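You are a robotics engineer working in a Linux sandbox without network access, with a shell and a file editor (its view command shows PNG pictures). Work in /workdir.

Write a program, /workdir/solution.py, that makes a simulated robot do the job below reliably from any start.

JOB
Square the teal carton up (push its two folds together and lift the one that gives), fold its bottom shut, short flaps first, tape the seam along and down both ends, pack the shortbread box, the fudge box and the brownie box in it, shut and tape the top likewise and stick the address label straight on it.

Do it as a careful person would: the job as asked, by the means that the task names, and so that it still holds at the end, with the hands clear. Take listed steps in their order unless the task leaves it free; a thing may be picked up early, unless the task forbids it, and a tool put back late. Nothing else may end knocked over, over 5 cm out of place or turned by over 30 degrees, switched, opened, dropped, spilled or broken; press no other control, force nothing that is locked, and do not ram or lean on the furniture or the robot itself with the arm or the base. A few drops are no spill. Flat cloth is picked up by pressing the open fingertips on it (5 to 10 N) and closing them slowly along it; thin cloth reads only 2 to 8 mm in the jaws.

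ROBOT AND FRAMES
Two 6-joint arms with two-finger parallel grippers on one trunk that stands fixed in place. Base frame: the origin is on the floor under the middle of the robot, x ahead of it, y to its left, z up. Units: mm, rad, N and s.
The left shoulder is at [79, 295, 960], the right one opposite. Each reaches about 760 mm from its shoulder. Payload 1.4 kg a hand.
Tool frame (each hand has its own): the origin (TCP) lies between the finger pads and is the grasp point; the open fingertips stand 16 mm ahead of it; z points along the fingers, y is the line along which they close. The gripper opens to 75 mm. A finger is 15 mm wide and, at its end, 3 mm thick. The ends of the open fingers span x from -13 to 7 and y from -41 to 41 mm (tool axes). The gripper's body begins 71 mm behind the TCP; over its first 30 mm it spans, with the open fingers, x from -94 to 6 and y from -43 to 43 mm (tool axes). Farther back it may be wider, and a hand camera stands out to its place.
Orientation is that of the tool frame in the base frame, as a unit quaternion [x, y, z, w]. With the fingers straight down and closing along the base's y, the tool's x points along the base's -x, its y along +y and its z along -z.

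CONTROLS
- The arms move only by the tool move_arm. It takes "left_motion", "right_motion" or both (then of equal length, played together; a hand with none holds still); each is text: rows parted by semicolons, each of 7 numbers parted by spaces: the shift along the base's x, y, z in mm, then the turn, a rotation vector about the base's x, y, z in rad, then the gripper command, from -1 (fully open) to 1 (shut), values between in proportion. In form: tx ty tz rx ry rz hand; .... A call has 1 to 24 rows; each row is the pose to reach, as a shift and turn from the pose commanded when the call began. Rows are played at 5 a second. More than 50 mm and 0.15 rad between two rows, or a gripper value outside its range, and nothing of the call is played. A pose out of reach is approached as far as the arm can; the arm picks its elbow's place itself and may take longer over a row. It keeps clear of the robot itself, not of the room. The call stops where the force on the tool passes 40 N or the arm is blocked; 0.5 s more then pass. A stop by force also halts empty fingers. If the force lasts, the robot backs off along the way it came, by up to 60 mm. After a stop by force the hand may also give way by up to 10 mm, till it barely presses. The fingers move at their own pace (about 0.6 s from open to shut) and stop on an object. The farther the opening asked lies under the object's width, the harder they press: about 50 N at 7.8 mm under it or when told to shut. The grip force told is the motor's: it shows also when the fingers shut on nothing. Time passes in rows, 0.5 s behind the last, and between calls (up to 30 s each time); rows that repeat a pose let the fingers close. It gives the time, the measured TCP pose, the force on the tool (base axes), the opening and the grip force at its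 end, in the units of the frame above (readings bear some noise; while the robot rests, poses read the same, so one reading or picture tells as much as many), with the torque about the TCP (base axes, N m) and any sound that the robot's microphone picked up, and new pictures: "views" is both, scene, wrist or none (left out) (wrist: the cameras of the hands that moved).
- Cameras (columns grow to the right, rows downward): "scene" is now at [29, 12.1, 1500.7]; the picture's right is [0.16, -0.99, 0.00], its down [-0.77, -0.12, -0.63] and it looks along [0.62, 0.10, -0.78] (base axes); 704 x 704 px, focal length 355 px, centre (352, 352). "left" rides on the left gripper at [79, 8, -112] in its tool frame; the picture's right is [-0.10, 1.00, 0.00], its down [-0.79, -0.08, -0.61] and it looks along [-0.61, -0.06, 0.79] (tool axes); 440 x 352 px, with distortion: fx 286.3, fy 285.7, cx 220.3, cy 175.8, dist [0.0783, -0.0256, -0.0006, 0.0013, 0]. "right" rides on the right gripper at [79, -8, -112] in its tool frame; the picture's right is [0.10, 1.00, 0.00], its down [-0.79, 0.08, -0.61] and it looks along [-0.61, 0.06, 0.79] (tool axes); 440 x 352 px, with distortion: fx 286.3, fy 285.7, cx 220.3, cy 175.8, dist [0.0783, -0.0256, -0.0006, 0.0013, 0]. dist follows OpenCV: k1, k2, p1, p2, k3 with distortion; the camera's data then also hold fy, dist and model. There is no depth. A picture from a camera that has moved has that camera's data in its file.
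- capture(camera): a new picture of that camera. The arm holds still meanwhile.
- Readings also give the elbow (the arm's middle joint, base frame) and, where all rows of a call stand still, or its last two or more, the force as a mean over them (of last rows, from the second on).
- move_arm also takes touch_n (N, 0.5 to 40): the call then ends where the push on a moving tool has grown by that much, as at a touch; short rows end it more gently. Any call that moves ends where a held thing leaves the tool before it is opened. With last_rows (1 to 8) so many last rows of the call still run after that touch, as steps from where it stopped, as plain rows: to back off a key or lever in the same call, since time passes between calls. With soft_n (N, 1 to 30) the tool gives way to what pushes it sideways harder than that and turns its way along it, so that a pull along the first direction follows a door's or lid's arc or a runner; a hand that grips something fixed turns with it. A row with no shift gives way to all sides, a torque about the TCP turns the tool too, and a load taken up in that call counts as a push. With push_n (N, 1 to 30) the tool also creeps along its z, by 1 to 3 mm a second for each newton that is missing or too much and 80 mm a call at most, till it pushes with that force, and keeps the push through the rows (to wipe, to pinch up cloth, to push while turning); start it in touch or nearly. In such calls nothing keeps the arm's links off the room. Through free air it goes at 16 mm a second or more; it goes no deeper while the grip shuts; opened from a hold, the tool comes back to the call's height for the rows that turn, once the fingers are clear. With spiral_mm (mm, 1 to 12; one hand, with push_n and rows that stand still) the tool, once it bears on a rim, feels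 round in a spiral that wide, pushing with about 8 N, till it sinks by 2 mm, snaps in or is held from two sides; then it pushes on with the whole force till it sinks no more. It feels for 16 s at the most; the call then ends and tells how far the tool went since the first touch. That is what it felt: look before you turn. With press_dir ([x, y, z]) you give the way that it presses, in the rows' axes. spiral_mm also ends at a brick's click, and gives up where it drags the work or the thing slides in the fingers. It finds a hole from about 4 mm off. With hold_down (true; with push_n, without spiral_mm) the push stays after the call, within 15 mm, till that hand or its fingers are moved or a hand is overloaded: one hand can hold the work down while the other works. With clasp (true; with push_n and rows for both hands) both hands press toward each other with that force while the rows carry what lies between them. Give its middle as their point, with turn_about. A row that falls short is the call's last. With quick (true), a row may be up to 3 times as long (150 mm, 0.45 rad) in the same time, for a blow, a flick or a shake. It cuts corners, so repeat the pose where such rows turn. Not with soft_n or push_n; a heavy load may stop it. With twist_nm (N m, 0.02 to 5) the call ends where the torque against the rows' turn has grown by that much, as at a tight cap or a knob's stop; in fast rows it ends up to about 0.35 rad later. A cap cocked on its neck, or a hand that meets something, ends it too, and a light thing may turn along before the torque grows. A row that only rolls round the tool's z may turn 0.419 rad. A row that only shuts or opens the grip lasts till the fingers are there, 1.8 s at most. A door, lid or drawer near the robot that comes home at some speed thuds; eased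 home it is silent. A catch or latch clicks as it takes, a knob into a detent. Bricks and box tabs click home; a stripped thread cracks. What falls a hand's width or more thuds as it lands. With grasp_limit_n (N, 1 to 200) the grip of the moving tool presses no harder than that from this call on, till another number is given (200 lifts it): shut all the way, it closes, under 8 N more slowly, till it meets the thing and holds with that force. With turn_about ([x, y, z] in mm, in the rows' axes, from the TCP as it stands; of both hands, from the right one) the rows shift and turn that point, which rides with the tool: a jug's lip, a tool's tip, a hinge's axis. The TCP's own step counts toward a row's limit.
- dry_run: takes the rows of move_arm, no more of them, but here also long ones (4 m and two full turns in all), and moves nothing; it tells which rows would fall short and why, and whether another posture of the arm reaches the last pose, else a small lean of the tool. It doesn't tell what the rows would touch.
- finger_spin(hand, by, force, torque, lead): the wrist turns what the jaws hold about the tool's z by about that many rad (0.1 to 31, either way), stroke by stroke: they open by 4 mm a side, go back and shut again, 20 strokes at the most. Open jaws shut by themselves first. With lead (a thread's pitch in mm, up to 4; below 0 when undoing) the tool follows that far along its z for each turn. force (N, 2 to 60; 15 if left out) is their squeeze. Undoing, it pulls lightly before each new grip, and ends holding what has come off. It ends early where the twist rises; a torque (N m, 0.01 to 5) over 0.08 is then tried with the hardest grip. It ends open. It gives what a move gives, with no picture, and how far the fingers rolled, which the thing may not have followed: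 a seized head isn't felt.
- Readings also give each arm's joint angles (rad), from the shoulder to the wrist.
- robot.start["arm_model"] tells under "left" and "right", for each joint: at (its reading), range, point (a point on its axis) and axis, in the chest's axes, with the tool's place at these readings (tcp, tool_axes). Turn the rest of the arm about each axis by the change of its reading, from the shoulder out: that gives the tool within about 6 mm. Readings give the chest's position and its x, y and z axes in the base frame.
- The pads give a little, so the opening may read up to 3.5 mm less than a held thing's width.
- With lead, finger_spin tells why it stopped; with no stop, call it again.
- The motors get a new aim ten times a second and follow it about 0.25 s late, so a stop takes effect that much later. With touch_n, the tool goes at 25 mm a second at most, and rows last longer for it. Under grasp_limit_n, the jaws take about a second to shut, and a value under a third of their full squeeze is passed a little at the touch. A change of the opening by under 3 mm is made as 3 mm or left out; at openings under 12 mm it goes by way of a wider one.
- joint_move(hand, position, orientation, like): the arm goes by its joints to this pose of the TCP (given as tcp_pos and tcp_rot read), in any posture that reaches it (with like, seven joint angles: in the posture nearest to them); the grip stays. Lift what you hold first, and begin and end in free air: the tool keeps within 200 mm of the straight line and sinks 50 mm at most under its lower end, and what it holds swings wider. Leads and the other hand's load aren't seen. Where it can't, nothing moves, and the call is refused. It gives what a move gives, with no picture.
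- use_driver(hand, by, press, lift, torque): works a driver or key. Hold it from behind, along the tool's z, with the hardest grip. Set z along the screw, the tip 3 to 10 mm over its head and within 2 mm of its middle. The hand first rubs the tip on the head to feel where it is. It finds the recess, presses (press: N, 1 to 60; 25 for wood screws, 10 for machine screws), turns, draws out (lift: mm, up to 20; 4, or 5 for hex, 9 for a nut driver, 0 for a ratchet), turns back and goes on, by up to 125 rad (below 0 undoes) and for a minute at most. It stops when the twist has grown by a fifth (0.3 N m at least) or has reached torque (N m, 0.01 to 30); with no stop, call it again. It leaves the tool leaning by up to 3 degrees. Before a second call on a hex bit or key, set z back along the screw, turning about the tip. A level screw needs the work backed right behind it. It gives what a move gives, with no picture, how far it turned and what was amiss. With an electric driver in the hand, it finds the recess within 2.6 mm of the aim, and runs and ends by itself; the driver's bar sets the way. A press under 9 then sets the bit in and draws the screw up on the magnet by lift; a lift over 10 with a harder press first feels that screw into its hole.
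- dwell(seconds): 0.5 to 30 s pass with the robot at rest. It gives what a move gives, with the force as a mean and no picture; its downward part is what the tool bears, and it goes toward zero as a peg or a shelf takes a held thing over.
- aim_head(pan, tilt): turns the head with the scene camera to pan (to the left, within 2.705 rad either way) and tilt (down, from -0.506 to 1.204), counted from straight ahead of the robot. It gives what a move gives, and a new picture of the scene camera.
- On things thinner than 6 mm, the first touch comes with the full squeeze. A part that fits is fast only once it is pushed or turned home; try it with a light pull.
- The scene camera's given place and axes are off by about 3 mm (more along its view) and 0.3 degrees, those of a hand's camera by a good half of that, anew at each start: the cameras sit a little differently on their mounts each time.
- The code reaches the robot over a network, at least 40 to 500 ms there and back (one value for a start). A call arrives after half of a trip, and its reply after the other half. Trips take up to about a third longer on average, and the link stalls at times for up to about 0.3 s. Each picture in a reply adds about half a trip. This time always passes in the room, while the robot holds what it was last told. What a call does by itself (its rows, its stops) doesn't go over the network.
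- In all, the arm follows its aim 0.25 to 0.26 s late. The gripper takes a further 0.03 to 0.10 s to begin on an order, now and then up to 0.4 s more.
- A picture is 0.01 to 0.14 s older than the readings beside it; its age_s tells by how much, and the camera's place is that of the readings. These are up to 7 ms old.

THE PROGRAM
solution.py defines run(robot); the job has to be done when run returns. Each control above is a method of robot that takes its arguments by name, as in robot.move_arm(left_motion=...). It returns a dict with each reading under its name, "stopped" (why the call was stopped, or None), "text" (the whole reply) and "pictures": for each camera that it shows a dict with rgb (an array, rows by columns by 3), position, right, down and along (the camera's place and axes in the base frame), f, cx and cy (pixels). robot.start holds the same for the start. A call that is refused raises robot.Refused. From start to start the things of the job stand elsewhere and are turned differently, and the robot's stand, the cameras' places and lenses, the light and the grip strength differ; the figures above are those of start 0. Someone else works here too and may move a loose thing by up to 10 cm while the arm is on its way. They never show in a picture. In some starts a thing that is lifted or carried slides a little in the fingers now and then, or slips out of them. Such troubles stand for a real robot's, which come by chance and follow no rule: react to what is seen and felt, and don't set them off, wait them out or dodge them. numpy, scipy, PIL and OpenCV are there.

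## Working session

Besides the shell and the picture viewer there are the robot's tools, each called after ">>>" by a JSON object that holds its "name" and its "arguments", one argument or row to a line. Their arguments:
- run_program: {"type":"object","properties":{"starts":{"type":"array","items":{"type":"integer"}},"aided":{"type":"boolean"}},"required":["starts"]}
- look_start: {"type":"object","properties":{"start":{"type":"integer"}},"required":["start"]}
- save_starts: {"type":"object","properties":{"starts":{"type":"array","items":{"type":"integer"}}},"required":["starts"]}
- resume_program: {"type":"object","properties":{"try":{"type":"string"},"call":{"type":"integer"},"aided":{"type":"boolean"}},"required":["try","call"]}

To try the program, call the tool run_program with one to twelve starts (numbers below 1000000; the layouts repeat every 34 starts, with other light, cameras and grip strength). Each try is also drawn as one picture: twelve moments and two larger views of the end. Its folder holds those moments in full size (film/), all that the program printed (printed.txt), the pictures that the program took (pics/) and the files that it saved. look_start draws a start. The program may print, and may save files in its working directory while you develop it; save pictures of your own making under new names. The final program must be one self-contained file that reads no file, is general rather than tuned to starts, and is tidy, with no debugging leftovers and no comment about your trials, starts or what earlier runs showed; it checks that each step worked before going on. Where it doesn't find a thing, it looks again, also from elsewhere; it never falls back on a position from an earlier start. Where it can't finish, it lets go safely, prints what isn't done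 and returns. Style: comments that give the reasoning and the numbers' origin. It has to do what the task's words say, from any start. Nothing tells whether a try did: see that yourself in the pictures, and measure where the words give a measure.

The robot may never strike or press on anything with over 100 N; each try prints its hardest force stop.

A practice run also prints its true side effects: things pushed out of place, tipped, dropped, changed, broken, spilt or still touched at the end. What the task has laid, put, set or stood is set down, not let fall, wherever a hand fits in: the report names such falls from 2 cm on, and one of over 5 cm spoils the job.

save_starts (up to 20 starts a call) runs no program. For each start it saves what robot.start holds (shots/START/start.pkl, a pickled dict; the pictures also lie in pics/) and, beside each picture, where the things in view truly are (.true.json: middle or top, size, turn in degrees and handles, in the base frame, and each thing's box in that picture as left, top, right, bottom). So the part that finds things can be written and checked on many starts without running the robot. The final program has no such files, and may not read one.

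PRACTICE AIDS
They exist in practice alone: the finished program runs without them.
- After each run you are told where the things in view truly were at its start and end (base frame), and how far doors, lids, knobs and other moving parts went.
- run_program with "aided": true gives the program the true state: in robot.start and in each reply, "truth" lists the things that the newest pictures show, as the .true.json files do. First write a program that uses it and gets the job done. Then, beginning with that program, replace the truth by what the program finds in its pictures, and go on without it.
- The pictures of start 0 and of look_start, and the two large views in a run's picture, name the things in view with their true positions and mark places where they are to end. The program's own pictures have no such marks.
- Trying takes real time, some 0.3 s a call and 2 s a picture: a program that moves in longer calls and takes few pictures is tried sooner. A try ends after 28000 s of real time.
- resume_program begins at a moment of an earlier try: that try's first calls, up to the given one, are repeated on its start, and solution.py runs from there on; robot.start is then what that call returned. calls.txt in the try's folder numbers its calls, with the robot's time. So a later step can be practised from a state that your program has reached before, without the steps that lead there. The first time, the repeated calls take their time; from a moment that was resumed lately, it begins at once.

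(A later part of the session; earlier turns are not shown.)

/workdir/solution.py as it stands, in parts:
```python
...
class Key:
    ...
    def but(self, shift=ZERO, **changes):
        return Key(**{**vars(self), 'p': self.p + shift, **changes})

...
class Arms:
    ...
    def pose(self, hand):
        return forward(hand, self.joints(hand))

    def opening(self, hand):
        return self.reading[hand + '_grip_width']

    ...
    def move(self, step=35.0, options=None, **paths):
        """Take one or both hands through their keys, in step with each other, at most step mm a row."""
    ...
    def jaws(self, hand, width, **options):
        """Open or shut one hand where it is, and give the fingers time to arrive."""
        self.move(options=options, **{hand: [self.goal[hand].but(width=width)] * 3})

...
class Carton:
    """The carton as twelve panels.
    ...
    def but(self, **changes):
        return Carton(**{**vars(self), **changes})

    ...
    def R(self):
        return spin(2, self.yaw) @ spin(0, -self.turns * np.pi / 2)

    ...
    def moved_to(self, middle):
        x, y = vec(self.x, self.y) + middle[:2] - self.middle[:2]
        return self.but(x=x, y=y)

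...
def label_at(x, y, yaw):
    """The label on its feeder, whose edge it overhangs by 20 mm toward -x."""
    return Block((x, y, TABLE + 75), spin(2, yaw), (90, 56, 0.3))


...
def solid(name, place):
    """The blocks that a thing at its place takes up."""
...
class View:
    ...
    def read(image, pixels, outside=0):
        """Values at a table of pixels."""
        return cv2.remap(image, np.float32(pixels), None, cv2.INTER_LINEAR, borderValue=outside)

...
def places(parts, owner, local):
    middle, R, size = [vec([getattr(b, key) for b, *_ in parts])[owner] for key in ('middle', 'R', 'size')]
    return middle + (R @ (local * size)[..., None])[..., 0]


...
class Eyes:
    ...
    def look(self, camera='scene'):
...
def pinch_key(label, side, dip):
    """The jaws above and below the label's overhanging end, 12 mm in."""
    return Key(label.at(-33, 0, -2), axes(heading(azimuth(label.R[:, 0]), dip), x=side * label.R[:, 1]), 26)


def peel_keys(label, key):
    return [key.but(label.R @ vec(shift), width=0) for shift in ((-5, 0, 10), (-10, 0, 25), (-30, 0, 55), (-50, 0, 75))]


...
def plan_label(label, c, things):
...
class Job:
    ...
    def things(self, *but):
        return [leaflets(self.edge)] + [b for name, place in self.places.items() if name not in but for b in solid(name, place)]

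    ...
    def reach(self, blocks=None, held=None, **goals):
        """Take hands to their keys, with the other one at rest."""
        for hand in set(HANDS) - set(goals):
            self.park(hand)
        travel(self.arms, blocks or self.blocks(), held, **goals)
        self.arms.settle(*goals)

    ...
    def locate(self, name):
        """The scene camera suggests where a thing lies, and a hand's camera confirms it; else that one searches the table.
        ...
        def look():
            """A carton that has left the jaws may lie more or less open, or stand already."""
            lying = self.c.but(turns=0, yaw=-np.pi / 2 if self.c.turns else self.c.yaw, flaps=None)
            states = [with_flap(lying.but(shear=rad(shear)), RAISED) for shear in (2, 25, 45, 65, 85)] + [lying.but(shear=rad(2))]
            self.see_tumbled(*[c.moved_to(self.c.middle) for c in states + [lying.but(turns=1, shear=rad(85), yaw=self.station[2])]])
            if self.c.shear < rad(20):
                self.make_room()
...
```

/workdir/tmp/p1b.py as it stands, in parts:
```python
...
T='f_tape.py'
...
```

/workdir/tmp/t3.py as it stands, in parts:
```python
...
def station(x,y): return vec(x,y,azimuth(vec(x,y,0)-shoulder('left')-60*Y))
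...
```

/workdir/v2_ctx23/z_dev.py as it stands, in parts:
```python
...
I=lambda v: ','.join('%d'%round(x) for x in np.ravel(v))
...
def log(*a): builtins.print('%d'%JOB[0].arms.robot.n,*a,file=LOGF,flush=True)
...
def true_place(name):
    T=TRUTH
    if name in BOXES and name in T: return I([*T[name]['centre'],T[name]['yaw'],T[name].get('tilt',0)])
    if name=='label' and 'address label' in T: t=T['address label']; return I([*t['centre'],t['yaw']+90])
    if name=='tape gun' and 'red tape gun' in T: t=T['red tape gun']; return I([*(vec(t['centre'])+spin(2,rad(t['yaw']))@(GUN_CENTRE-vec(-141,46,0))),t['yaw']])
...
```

```bash
cd /workdir; sed -n 200,473p v2/d_eyes.py; cat v2/b_arms.py | sed -n 1,215p
```

```text
        def misses(x):
            parts = stage(x)
            return np.concatenate([((view.pixels(places(parts, owner, local)) - pixel) * normal).sum(1)
                                   for view, (owner, local, normal, pixel, _) in zip(views, edges)])
        miss, found = misses(x), np.concatenate([e[4] for e in edges])
        slope = np.column_stack([(misses(x + 0.001 * d) - miss) * 1000 for d in np.diag(doubt)])
        step = np.zeros(len(x))
        for scale in np.geomspace(reach, max(grain, reach / 4), 6):
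            weight = found / (1 + ((miss + slope @ step) / scale) ** 2) / (3 * grain) ** 2  # neighbours err alike
            step = -np.linalg.solve(slope.T * weight @ slope + np.eye(len(x)), slope.T * weight @ miss + (x - first) / doubt)
        x = x + step * doubt
    good = np.split(found & (abs(misses(x)) < 2.4 * grain), np.cumsum([len(e[4]) for e in edges])[:-1])
    return x, vec([g.sum() / max(len(g), 12) for g in good])


def search(view, model, around, span, turn, grain):
    """The likeliest x, y and yaw for model(x, y, yaw), within span (mm) and turn (rad) of a guess: one for each range of yaws."""
    middle = vec(*around[:2], TABLE)
    pace = 2.5 * grain * norm(middle - view.eye) / view.lens[0]
    size = max(norm(b.corners()[:, :2] - around[:2]).max() for b, *_ in model(*around))
    line = np.linspace(-span, span, 2 * int(span / pace) + 1)
    shifts = vec([[x, y, 0] for x in line for y in line])
    yaws = around[2] + np.linspace(-turn, turn, 2 * int(turn * size / pace) + 1)
    found = []
    for group in np.array_split(yaws, min(len(yaws), 1 + int(6 * turn))):  # the outline hardly changes within a third of a radian
        parts = model(*around[:2], group.mean())
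        for yaws in np.array_split(group, 1 + len(group) * len(shifts) // 20000):
            turns = spin(2, group.mean() - yaws)
            like = view.likeness(parts, lambda p: (((p - middle) @ turns)[:, None] + middle + shifts[:, None]).reshape(-1, *p.shape), grain)
            like = like - np.tile(0.02 * (norm(shifts) / span) ** 2, len(yaws))  # where the picture leaves it open, the guess holds
            i, j = divmod(np.argmax(like), len(shifts))
            found.append((np.max(like), *(around[:2] + shifts[j, :2]), yaws[i]))
    return vec(sorted(found, reverse=True))[:, 1:]


def spots(view, colour, height, size, edge):
    """Where on the table, at that height, a colour stands out most within a square of the size.

    In glare the table's own rim looks white, so white counts only well within it.
    """
    x, y = np.meshgrid(np.arange(edge - 20, edge + DEPTH + 20, 4.0), np.arange(-720, 560, 4.0), indexing='ij')
    pixels = view.pixels(np.stack([x, y, np.full_like(x, TABLE + height)], -1))
    like = view.read(view.map(colour)[0], pixels) * view.seen(pixels)
    amount = cv2.blur(like, (size // 4,) * 2, borderType=cv2.BORDER_CONSTANT)
    amount = cv2.GaussianBlur(amount - cv2.blur(like, (size // 2,) * 2, borderType=cv2.BORDER_REPLICATE), (0, 0), size / 24)
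    if colour == 'white':
        amount[(x < edge + 100) | (y < -300)] = 0
    found = []
    while len(found) < 4 and amount.max() > 0.002:
        i = np.unravel_index(amount.argmax(), x.shape)
        found.append((x[i], y[i]))
        amount[np.hypot(x - x[i], y - y[i]) < 0.8 * size] = 0
    return found


def fit(view, model, around, span, turn):
    """x, y and yaw of a thing that lies near a guess, and the share of its visible outline that fits the picture."""
    grain = max(1, 1.5 * view.lens[0] / norm(vec(*around[:2], TABLE) - view.eye))  # no finer than 1.5 mm

    def stage(v):  # a flat view also shows by how much its camera's height is off
        return [(block.placed(v[3] * Z, np.eye(3)), *colours) for block, *colours in model(*v[:3])]
    found = [refine([view], stage, np.r_[first, 0], (10, 10, 0.2, 1.5), np.int32(grain * vec(5, 3, 2.4)), 0.6 * grain)
             for first in search(view, model, vec(around), span, turn, grain)[:4]]
    x, shares = max(found, key=lambda fitted: fitted[1][0])
    return x[:3], shares[0]


def table_edge(view):
    """The x of the table's front edge, where the dark floor gives way to the light top."""
    x, y = np.meshgrid(np.arange(170, 480, 2.0), np.arange(-450, 450, 6.0), indexing='ij')
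    light = view.read(view.rgb.max(2), view.pixels(np.stack([x, y, np.full_like(x, TABLE)], -1)))
    profile = np.median(light, 1)
    return x[3 + np.argmax(profile[6:] / (profile[:-6] + 30)), 0]


def mount(hand):
    """A hand camera's place and axes in the tool's axes, from the fingertips, as the robot's data give them."""
    place = vec(79, 7.9 * SIDE[hand], -128.3)
    along = vec(0, 0, -25.6) - place
    return place, axes(along, x=cross(along, Z))


FINGER = vec([[x, y, -back] for back, x0 in ((0, -8), (22, -25), (70, -92)) for x in (x0, 7) for y in (0, 3 + 0.29 * back)])
LIMB_BALLS = vec([[0, 0, z, 62] for z in (0, 70, 140, 210)])  # the upper arm


class Eyes:
    """The three cameras. The scene camera's head is aimed once, so that its error stays the same."""

    def __init__(self, arms):
        self.arms = arms
        self.error = {camera: np.zeros(6) for camera in ('scene',) + HANDS}  # of each one's place and axes

    def place(self, view):
        (eye, R), error = view.given, self.error[view.camera]
        if view.camera != 'scene':
            tip, tool = forward(view.camera, view.joints + self.arms.zero[view.camera])
            place, turn = mount(view.camera)
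            eye, R = tip + tool @ place, tool @ turn
        view.eye, view.R = eye + R @ error[:3], R @ from_vector(error[3:])

    def look(self, camera='scene'):
        arms = self.arms
        picture = arms.note(arms.robot.capture(camera=camera))['pictures'][camera]
        view = View(picture, vec(picture['position']), axes(vec(picture['along']), x=vec(picture['right'])))
        view.camera, view.given = camera, (view.eye, view.R)
        view.joints = None if camera == 'scene' else arms.read_joints(camera)
        self.place(view)
        for hand in HANDS:
            q, width = arms.joints(hand), arms.opening(hand)
            (top, upper), _, _, (tip, R) = links(hand, q)
            for side in (-1, 1):
                if camera in (hand, 'scene') or (tip - view.eye) @ view.R[:, 2] > 110:
                    view.hide_hull(tip + ((FINGER + width / 2 * Y) * (1, side, 1)) @ R.T)
            if hand == camera:
                view.hidden[266:] = 1  # the gripper's body
            else:
                view.hide_balls(arm_balls(hand, q[None], vec([width]))[0], np.minimum(RADII, 52))
                view.hide_balls(top + LIMB_BALLS[:, :3] @ upper.T, LIMB_BALLS[:, 3])
        return view

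    def calibrate(self, views, flat):
        """The joints' zero errors and the cameras', from pictures of the flat carton."""
        errors = *self.error.values(), *self.arms.zero.values()

        def stage(x):
            for error, value in zip(errors, x[3:].reshape(5, 6)):
                error[:] = value
            for view in views:
                self.place(view)
            return carton_parts(flat.but(x=x[0], y=x[1], yaw=x[2]))
        # The scene camera is up to 25 mm off along its view. Its one picture counts as four, since its edges are the sharpest.
        scene, camera, joints = np.r_[3, 3, 15, rad([0.3] * 3)], np.r_[1.2, 1.2, 1.8, rad([0.15] * 3)], rad([1, 1, 1, 2.5, 2.5, 3.5])
        doubt = np.r_[20, 20, 0.05, scene, camera, camera, joints, joints]
        first = np.r_[flat.x, flat.y, flat.yaw, np.zeros(30)]
        x, shares = refine(views + views[:1] * 3, stage, first, doubt, (40, 30, 20, 12, 8, 6, 5), 1.5, first + np.r_[0, 0, 0, np.ravel(errors)])
        stage(x)
        return flat.but(x=x[0], y=x[1], yaw=x[2]), shares


def look_key(hand, at, turn, dip, distance, roll, width=0.0):
    """A hand's camera looks at a point: over the shut fingers, or between the open ones."""
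    sight = heading(azimuth(at - shoulder(hand)) + turn, dip)
    R = axes(sight, x=-Z) @ spin(2, roll) @ spin(1, rad(37.7 if width else 21))
    return Key(at - distance * sight - R @ mount(hand)[0], R, width)


def plan_look(at, distance, blocks, screens, avoid):
    """The hand and key for a steep view of a point, past the screens, and from elsewhere than the places to avoid."""
    def margins(hand, v):
        key = look_key(hand, at, *v)
        eye = key.p + key.R @ mount(hand)[0]
        free = min([b.distance(np.linspace(at, eye, 8)[1:]).min() for b in screens], default=99)
        anew = min([norm(unit(eye - at) - unit(other - at)) for other in avoid], default=1)
        return np.r_[rate({hand: [key]}, blocks, spare=0) - 10, 35 * v[1], 35 + (distance - v[2]) / 4, free - 25, 10 + 40 * anew]
    firsts = [(0, 0.8), (0, 1.2)] + [(-0.8, 0.9), (0.8, 0.9)] * bool(avoid)
    choices = [(hand, [*first, distance, 0], [-1.2, 0.6, distance - 20, -1.5], [1.2, 1.5, distance + 80, 1.5]) for hand in HANDS for first in firsts]
    hand, v, _ = best_of(margins, choices, 50, 2)
    return hand, look_key(hand, at, *v)


def calibration_keys(hand, flat, blocks, near):
    """Views of the flat carton, whole or of its corners, from postures that differ as much as may be."""
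    rng = np.random.default_rng(0)
    points = [flat.middle + near * flat.R @ vec(*rng.choice((-1, 1), 2) * (150, 95), 0) for _ in range(300)]
    ways = rng.uniform([-1.2, 0.65, 200 if near else 300, -1.9], [1.2, 1.45, 240 if near else 380, 1.9], (300, 4))
    keys = [look_key(hand, at, *way, 75) for at, way in zip(points, ways)]
    q, _, room = solve(hand, keys)
    good = [i for i in np.flatnonzero(room > 0.2) if rate({hand: [keys[i]]}, blocks, spare=0).min() > 20]
    chosen = [good[np.argmin(norm(q[good] - q[good].mean(0)))]]
    while len(chosen) < 4:
        chosen.append(good[np.argmax(cdist(q[good], q[chosen]).min(1))])
    return [keys[i] for i in chosen]


def carton_parts(c):
    """The carton's panels; the four flaps of a shut end show as one."""
    shut = [end for end in (BOTTOM, TOP) if min(c.flaps[end, wall] for wall in WALLS) > rad(85)]
    R = axes(c.R[:, 1], x=c.R[:, 0])
    # The one on the table is only seen from inside; it must not cover the walls' lower edges.
    lids = [Block(c.middle + end * RIM['long'] * R[:, 2], R, vec(LONG, SHORT, CARD) + vec(2, 2, 0) * CARD * (end * R[2, 2] > -0.5)) for end in shut]
    panels = [(b, 'teal', 'cut' if c.turns and name not in WALLS else '') for name, b in c.panels().items() if name[0] not in shut]
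    return [(block, 'teal', '') for block in lids] + panels


def disc(middle, radius, height):
    """A wheel about z, as six spokes."""
    return [Block(middle, spin(2, a), (1.97 * radius, 0.53 * radius, height)) for a in np.arange(6) * np.pi / 6]


# The handle's edges are rounded, so it looks thinner than it is.
GUN_PARTS = ([(Block(HANDLE.middle, HANDLE.R, (122, 20, 29)), 'red', 'red')] + [(b, 'red', 'red') for b in disc((-113, 58, 2), 36, 50)]
             + [(b, 'tan', '') for b in disc((-113, 58, 0), 55, 48)])


def gun_parts(roller, G):
    return [(block.placed(roller, G), *colours) for block, *colours in GUN_PARTS]


# What is looked for on the table: its model, its colour with the height and width at which that lies, and how it may be turned.
LOOKS = {'carton': (lambda *v: carton_parts(flat_at(*v)), 'teal', 8, 260, -np.pi / 2, rad(50)),
         'tape gun': (lambda *v: gun_parts(*gun_at(*v)), 'red', 50, 120, 0.5, np.pi / 2),
         'handle': (lambda *v: handle_parts(*by_handle(*v)), 'red', 45, 64, 0.5, np.pi / 2),
         'label': (lambda *v: [(label_at(*v), 'white', '')], 'white', 75, 64, 0, rad(45)),
         'tray': (lambda *v: [(tray_at(*v), 'tan', 'tan')], 'tan', 16, 200, 0, rad(10))}
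for box, paint in zip(BOXES, ('yellow', 'pink', 'blue')):
    LOOKS[box] = (lambda *v, box=box, paint=paint: [(box_at(box, *v), paint, paint)], paint, 25, 80, 0, np.pi / 2)


def handle_parts(*place):
    """From close by only the gun's handle is to be trusted: the roll's face may mirror the light."""
    return gun_parts(*gun_at(*place))[:1]


def by_handle(x, y, yaw):
    """The place of the gun whose handle lies at x, y."""
    return vec(x, y, yaw) + spin(2, yaw) @ (GUN_CENTRE - HANDLE.middle)


def fit_whole(view, model, *where):
    """As fit, but what is out of sight counts as missing."""
    place, share = fit(view, model, *where)
    return place, share * view.coverage(model(*place))


def find(view, name, edge, least=0.2):
    """Places on the table where a thing may lie, the likeliest first, each with the share of its outline that fits."""
    model, colour, height, size, yaw, turn = LOOKS[name]
    found = [fit_whole(view, model, (*spot, yaw), 0.2 * size + 15, turn) for spot in spots(view, colour, height, size, edge)]
    if name == 'tape gun' and max([share for _, share in found], default=0) < 0.5:
        found += [(by_handle(*place), 0.8 * share) for place, share in find(view, 'handle', edge)]
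    return sorted([f for f in found if f[1] >= least], key=lambda f: -f[1])


def confirm(view, name, guess):
    """The same from a hand's camera, near a guess. The gun's round roll fits at any yaw and may be washed out, so its handle decides."""
    place, share = fit_whole(view, LOOKS[name][0], guess, 30, np.pi / 2 if name in BOXES else 0.3)
    if name != 'tape gun':
        return place, share
    if view.coverage(handle_parts(*place)) > 0.5:
        share = min(share, 0.3 + fit(view, handle_parts, place, 8, 0.05)[1])
    alone, good = fit_whole(view, handle_parts, guess, 30, 0.3)
    return (place, share) if share > 0.7 * good else (alone, 0.7 * good)


def fit_carton(view, c, span, turn):
    """The carton near where it is thought to be, with the angles of the flaps that stand up.

    Until its short flaps are folded, it may spring back out of square.
    """
    flaps = [name for name, angle in c.flaps.items() if c.turns % 2 and name[0] == upper_end(c) and angle < rad(65)]
    flaps += [(BOTTOM, 'back')] * bool(c.turns == 0 and c.flaps[BOTTOM, 'back'])
    loose = (BOTTOM, 'left') in flaps or (c.turns == 0 and c.shear > rad(15))

    def state(x, y, yaw, shear=c.shear, *angles):
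        return c.but(yaw=yaw, shear=shear, flaps={**c.flaps, **dict(zip(flaps, angles))}).moved_to(vec(x, y))
    place = search(view, lambda *v: carton_parts(state(*v)), vec(*c.middle[:2], c.yaw), span, turn, 1.5)[0]
    x, shares = refine([view], lambda v: carton_parts(state(*v)), np.r_[place, c.shear, [c.flaps[name] for name in flaps]],
                       np.r_[10, 10, 0.1, 0.1 if loose else 1e-4, [0.12] * len(flaps)], (7, 5, 3, 2), 0.6)
    return state(*x), shares[0]


def likeliest(view, states, span, turn):
    """Of several states of the carton, the one that fits best; in a near tie, the first."""
    fits = [fit_carton(view, c, span, turn) for c in states]
    return max(fits, key=lambda fitted: fitted[1] + 0.03 * (fitted is fits[0]))


def has_moved(c, before, now):
    """Whether the scene camera sees teal beyond where it saw the carton before. Arms that have come into view only ever hide some."""
    was = np.uint8((before.map('teal')[0] > 0.25) | (before.hidden > 0))
    cv2.fillConvexPoly(was, cv2.convexHull(np.int32(before.pixels(np.vstack([b.corners() for b in c.blocks()])))), 1)
    return ((now.map('teal')[0] > 0.7) & (cv2.dilate(was, np.ones((7, 7), np.uint8)) == 0)).sum() > 100  # a shift by 15 mm


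# ------------------------------------------------------------------ motion
# The joints are springs with dry friction. Both were measured from the readings:
# a row is commanded beyond its aim by the friction's lag and by the deflection
# that makes the wanted force, so forces need no sensor.

STIFFNESS = vec(80, 80, 80, 10, 10, 10)  # N m / rad
LAG = vec(4.5, 13, 10, 11, 9, 8) / 1000  # rad


class Short(Trouble):
    """A row was not played to its end."""


class Unreachable(Trouble):
    """A move was not begun, since it can't be made."""


class Key:
    """A pose to pass, the jaws' opening there, and the force (N) and torque (N m) to exert.

    weight (N) is what the hand carries besides, at centre in the tool's axes.
    """

    weight, centre = 0.0, ZERO

    def __init__(self, p, R, width=0.0, force=ZERO, torque=ZERO, weight=0.0, centre=ZERO):
        self.p, self.R, self.width = vec(p), R, float(width)
        self.force, self.torque, self.weight, self.centre = vec(force), vec(torque), weight, centre

    def load(self):
        lift = self.weight * Z
        return np.concatenate([self.force + lift, self.torque + cross(self.R @ self.centre, lift) / 1000])

    def but(self, shift=ZERO, **changes):
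        return Key(**{**vars(self), 'p': self.p + shift, **changes})

    def towards(self, other, part):
        mix = {k: v + (getattr(other, k) - v) * part for k, v in vars(self).items() if k != 'R'}
        return Key(R=from_vector(to_vector(other.R @ self.R.T) * part) @ self.R, **mix)


def solve(hand, keys):
    """Joint angles at the keys, those to command for the keys' forces, and the room left to the limits."""
    q, room = inverse(hand, vec([k.p for k in keys]), vec([k.R for k in keys]))
    load = vec([k.load() for k in keys])
    if not load.any():
        return q, q, room
    aim = q + (jacobian(hand, q) @ load[..., None])[..., 0] / STIFFNESS
    # The elbow must not be commanded through the stretched posture, at 0.24 rad.
    limit = np.minimum(np.minimum(aim - RANGE[:, 0], RANGE[:, 1] - aim).min(-1), aim[:, 2] - 0.35)
    return q, aim, np.minimum(room, limit)


class Arms:
    """Both arms, moved in true poses: the readings are corrected by the joints' zero errors."""

    def __init__(self, robot):
        self.robot = robot
        self.reading = dict(robot.start)
        self.zero = {h: np.zeros(6) for h in HANDS}
        self.bias = {h: np.zeros(6) for h in HANDS}
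        self.commanded, self.goal, self.drift = {}, {}, {}
        self.stopped = []  # the hands that were stopped or fell short since they were last at rest
        for hand in HANDS:
            self.restart(hand, self.opening(hand))

    def restart(self, hand, width):
        """Take the measured pose as the commanded one, as the robot does after a stop."""
        R = Rotation.from_quat(self.reading[hand + '_tcp_rot']).as_matrix()
        self.commanded[hand] = vec(self.reading[hand + '_tcp_pos']), R
        self.goal[hand] = Key(*self.pose(hand), width)
        self.drift[hand] = np.zeros(6)

    def resume(self, hand):
        """In free air after a stop: the pose that the robot then took is not told, so it is given a known one."""
        p, R = self.commanded[hand]
        self.stopped = [other for other in self.stopped if other != hand]
        with suppress(self.robot.Refused):
            self.note(self.robot.joint_move(hand=hand, position=p.tolist(), orientation=Rotation.from_matrix(R).as_quat().tolist(),
                                            like=list(self.reading[hand + '_joint angles'])))

    def note(self, reply):
        self.reading.update(reply)
        return reply

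    def read_joints(self, hand):
        j, s = self.reading[hand + '_joint angles'], SIDE[hand]
        return vec(-s * j[0], j[1], j[3], j[4], s * (j[5] - np.pi / 2), -s * j[6])

    def joints(self, hand):
        return self.read_joints(hand) + self.zero[hand]

    def pose(self, hand):
        return forward(hand, self.joints(hand))

    def opening(self, hand):
        return self.reading[hand + '_grip_width']

    def push(self, hand):
        """The force at the fingertips, from how far the joints are sprung; the wrist's tell it best."""
        q, aim, _ = solve(hand, [self.goal[hand]])
        torque = STIFFNESS * (aim[0] - self.joints(hand))
        doubt = STIFFNESS * LAG
        return np.linalg.lstsq(jacobian(hand, q[0])[:, :3] / doubt[:, None], torque / doubt, rcond=None)[0]

    def wait(self, seconds):
        self.note(self.robot.dwell(seconds=seconds))

    def rows(self, hand, keys):
        """TCP poses to command for the keys, and which way each joint's friction then acts."""
        q, aim, room = solve(hand, [self.goal[hand]] + keys)
        if room[1:].min() < min(room[0], 0) - 0.02:
            raise Unreachable('a pose is out of the %s arm\'s reach' % hand)
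        drift = [self.drift[hand]]
        for change in np.diff(q, axis=0):
            drift.append(np.clip(drift[-1] + change / 0.003, -1, 1))
        aim = aim[1:] - self.zero[hand] + self.bias[hand] + vec(drift[1:]) * LAG
        p, R = forward(hand, np.clip(aim, RANGE[:, 0] + 0.01, RANGE[:, 1] - 0.01))
        return p - AHEAD * R[..., 2], R, drift[1:]

    def move(self, step=35.0, options=None, **paths):
        """Take one or both hands through their keys, in step with each other, at most step mm a row."""
        paths = {h: [p] if isinstance(p, Key) else list(p) for h, p in paths.items()}
        count = max(map(len, paths.values()))
        paths = {h: [self.goal[h]] + p + p[-1:] * (count - len(p)) for h, p in paths.items()}
        pieces = np.ones(count)
        for keys in paths.values():
            for i, (a, b) in enumerate(zip(keys, keys[1:])):
                pieces[i] = max(pieces[i], norm(b.p - a.p) / step, norm(to_vector(b.R @ a.R.T)) * 300 / step,
                                norm(b.force - a.force) / 2.5, abs(b.width - a.width) / 20)
        paths = {h: [a.towards(b, (j + 1) / n) for a, b, n in zip(keys, keys[1:], np.ceil(pieces - 1e-6))
                     for j in range(int(n))] for h, keys in paths.items()}
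        rows = {h: list(zip(*self.rows(h, keys), keys)) for h, keys in paths.items()}
        self.keep_within_limits(rows)
        for first in range(0, len(next(iter(rows.values()))), 24):
            self.play({h: r[first:first + 24] for h, r in rows.items()}, options or {})

    def keep_within_limits(self, rows):
        """Halve the rows that would pass move_arm's 50 mm or 0.15 rad."""
        i = 0
        while i < len(next(iter(rows.values()))):
            before = {h: r[i - 1][:2] if i else self.commanded[h] for h, r in rows.items()}
            steps = {h: (r[i][0] - before[h][0], to_vector(r[i][1] @ before[h][1].T)) for h, r in rows.items()}
            if all(norm(shift) < 49 and norm(turn) < 0.148 for shift, turn in steps.values()):
                i += 1
                continue
            for h, (shift, turn) in steps.items():
                rows[h].insert(i, (before[h][0] + shift / 2, from_vector(turn / 2) @ before[h][1]) + rows[h][i][2:])

    def play(self, rows, options):
        motion = {}
        for hand, part in rows.items():
            p0, R0 = self.commanded[hand]
            lines = [(*(p - p0), *to_vector(R @ R0.T), np.clip(1 - k.width / 37.5, -1, 1)) for p, R, _, k in part]
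            motion[hand + '_motion'] = ';'.join(' '.join('%.4f' % v for v in line) for line in lines)
        reply = self.note(self.robot.move_arm(**motion, **options))
        short = re.findall(r'(\w+) hand out of reach.*?row (\d+).*?short by ([\d.]+) mm and ([\d.]+) rad', reply['text'])
        for hand, part in rows.items():
            part = [self.commanded[hand]] + part[:min([int(row) for _, row, *_ in short], default=24)]
            (p0, R0, *_), (p, R, self.drift[hand], self.goal[hand]) = part[-2:]
            # A row that falls short is the call's last, and stays commanded as far as it got.
            turn = to_vector(R0 @ R.T)
            back = min(1, sum((float(mm) + 300 * float(angle)) / (norm(p0 - p) + 300 * norm(turn) + 0.1) for h, _, mm, angle in short if h == hand))
            self.commanded[hand] = p + back * (p0 - p), from_vector(back * turn) @ R
            if reply['stopped']:
                self.restart(hand, self.goal[hand].width)
        if reply['stopped']:
            self.stopped = list(HANDS)  # a stop also makes the other hand give up its push
            raise Trouble(reply['stopped'])
        if short:
            self.stopped += rows
            raise Short(next(line for line in reply['text'].splitlines() if 'out of reach' in line))

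    def jaws(self, hand, width, **options):
        """Open or shut one hand where it is, and give the fingers time to arrive."""
        self.move(options=options, **{hand: [self.goal[hand].but(width=width)] * 3})

    def settle(self, *hands):
        """In free air, take out what the joints still miss of their goal."""
        for hand in hands:
            miss = solve(hand, [self.goal[hand]])[0][0] - self.joints(hand)
            self.bias[hand] = np.clip(self.bias[hand] + 0.7 * miss, -0.03, 0.03)


# ---------------------------------------------------------------- planning

# The robot's column, plate and shoulders, as large as dry_run shows it to take them, less 8 mm.
BODY = [Block((0, 0, 1200), np.eye(3), (110, 110, 700)), Block((0, 0, 849), np.eye(3), (340, 960, 30))] + [
    Block(shoulder(hand), np.eye(3), (120, 110, 200)) for hand in HANDS]


def clearance(balls, blocks, spare=0.0):
    """Least gap between the arm and the blocks, sparing the first mm of the fingers."""
    keep = BEHIND >= spare
    gaps = [(b.distance(balls[..., keep, :]) - RADII[keep]).min() for b in blocks]
    # A sheet of card may pass between the balls: then there are some close to both of its faces.
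    for sheet in (b for b, gap in zip(blocks, gaps[:]) if b.size[2] < 5 and gap < 16):
        local = (balls - sheet.middle) @ sheet.R
        inset = (sheet.size[:2] / 2 - abs(local[..., :2])).min(-1)
        gaps.append(-np.minimum(*[np.where(abs(local[..., 2] - side) < 9, inset, -99).max(-1) for side in (-9, 9)]).max())
    return min(gaps, default=99.0)


def rate(paths, blocks, work=None, spare=20.0, table=True):
    """Margins (mm) of hands' paths: to joint limits (100 mm a rad), things, the work and each other.

    work(i) gives the blocks that are being handled, as they stand at key i.
    """
    margins, aimed = [], []
    for hand, keys in paths.items():
        q, aim, room = solve(hand, keys)
        width = vec([k.width for k in keys])
        balls = arm_balls(hand, q, width)
```

```bash
cd /workdir; cat > tmp/xlab.py <<'E'

def labeltest(job):
    job.locate('label')
    label=label_at(*job.places['label'])
    c=Carton(0,0,job.station[2],3,np.pi/2).moved_to(job.station)
    side,dip,_=plan_label(label,c,job.things('label')+solid('label',job.places['label'])[:1])
    key=pinch_key(label,side,dip); log('LAB side',side,'dip',dip)
    def L(tag):
        job.eyes.look('left'); g=job.arms.goal['left']; log('LAB',tag,I(label.R.T@(job.arms.pose('left')[0]-label.middle)),job.arms.opening('left'),true_place('label'))
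    job.reach(left=key.but(-40*key.R[:,2])); L('pre')
    job.arms.move(8,left=key); L('in')
    job.arms.jaws('left',0,grasp_limit_n=200); L('shut')
    job.arms.move(6,left=peel_keys(label,key)); L('peeled')
    job.eyes.look(); log('LAB end',true_place('label'))
_steps=Job.steps
Job.steps=lambda s:_steps(s)[:1]+[('lab',lambda:labeltest(s))]
E
python3 - <<'E'
s=open('/workdir/v2/z_dev.py').read()
if 'dev build' not in s:
    s=s.rstrip('\n')+"\n    raise SystemExit('dev build')\n"
    open('/workdir/v2/z_dev.py','w').write(s)
E
tail -3 v2/z_dev.py; tmp/mk.sh 2 "" tmp/xlab.py; python3 -c "
import solution"
```

```text
    print(*done)
    job.arms.robot.aim_head(pan=0,tilt=-0.5)
    raise SystemExit('dev build')
```

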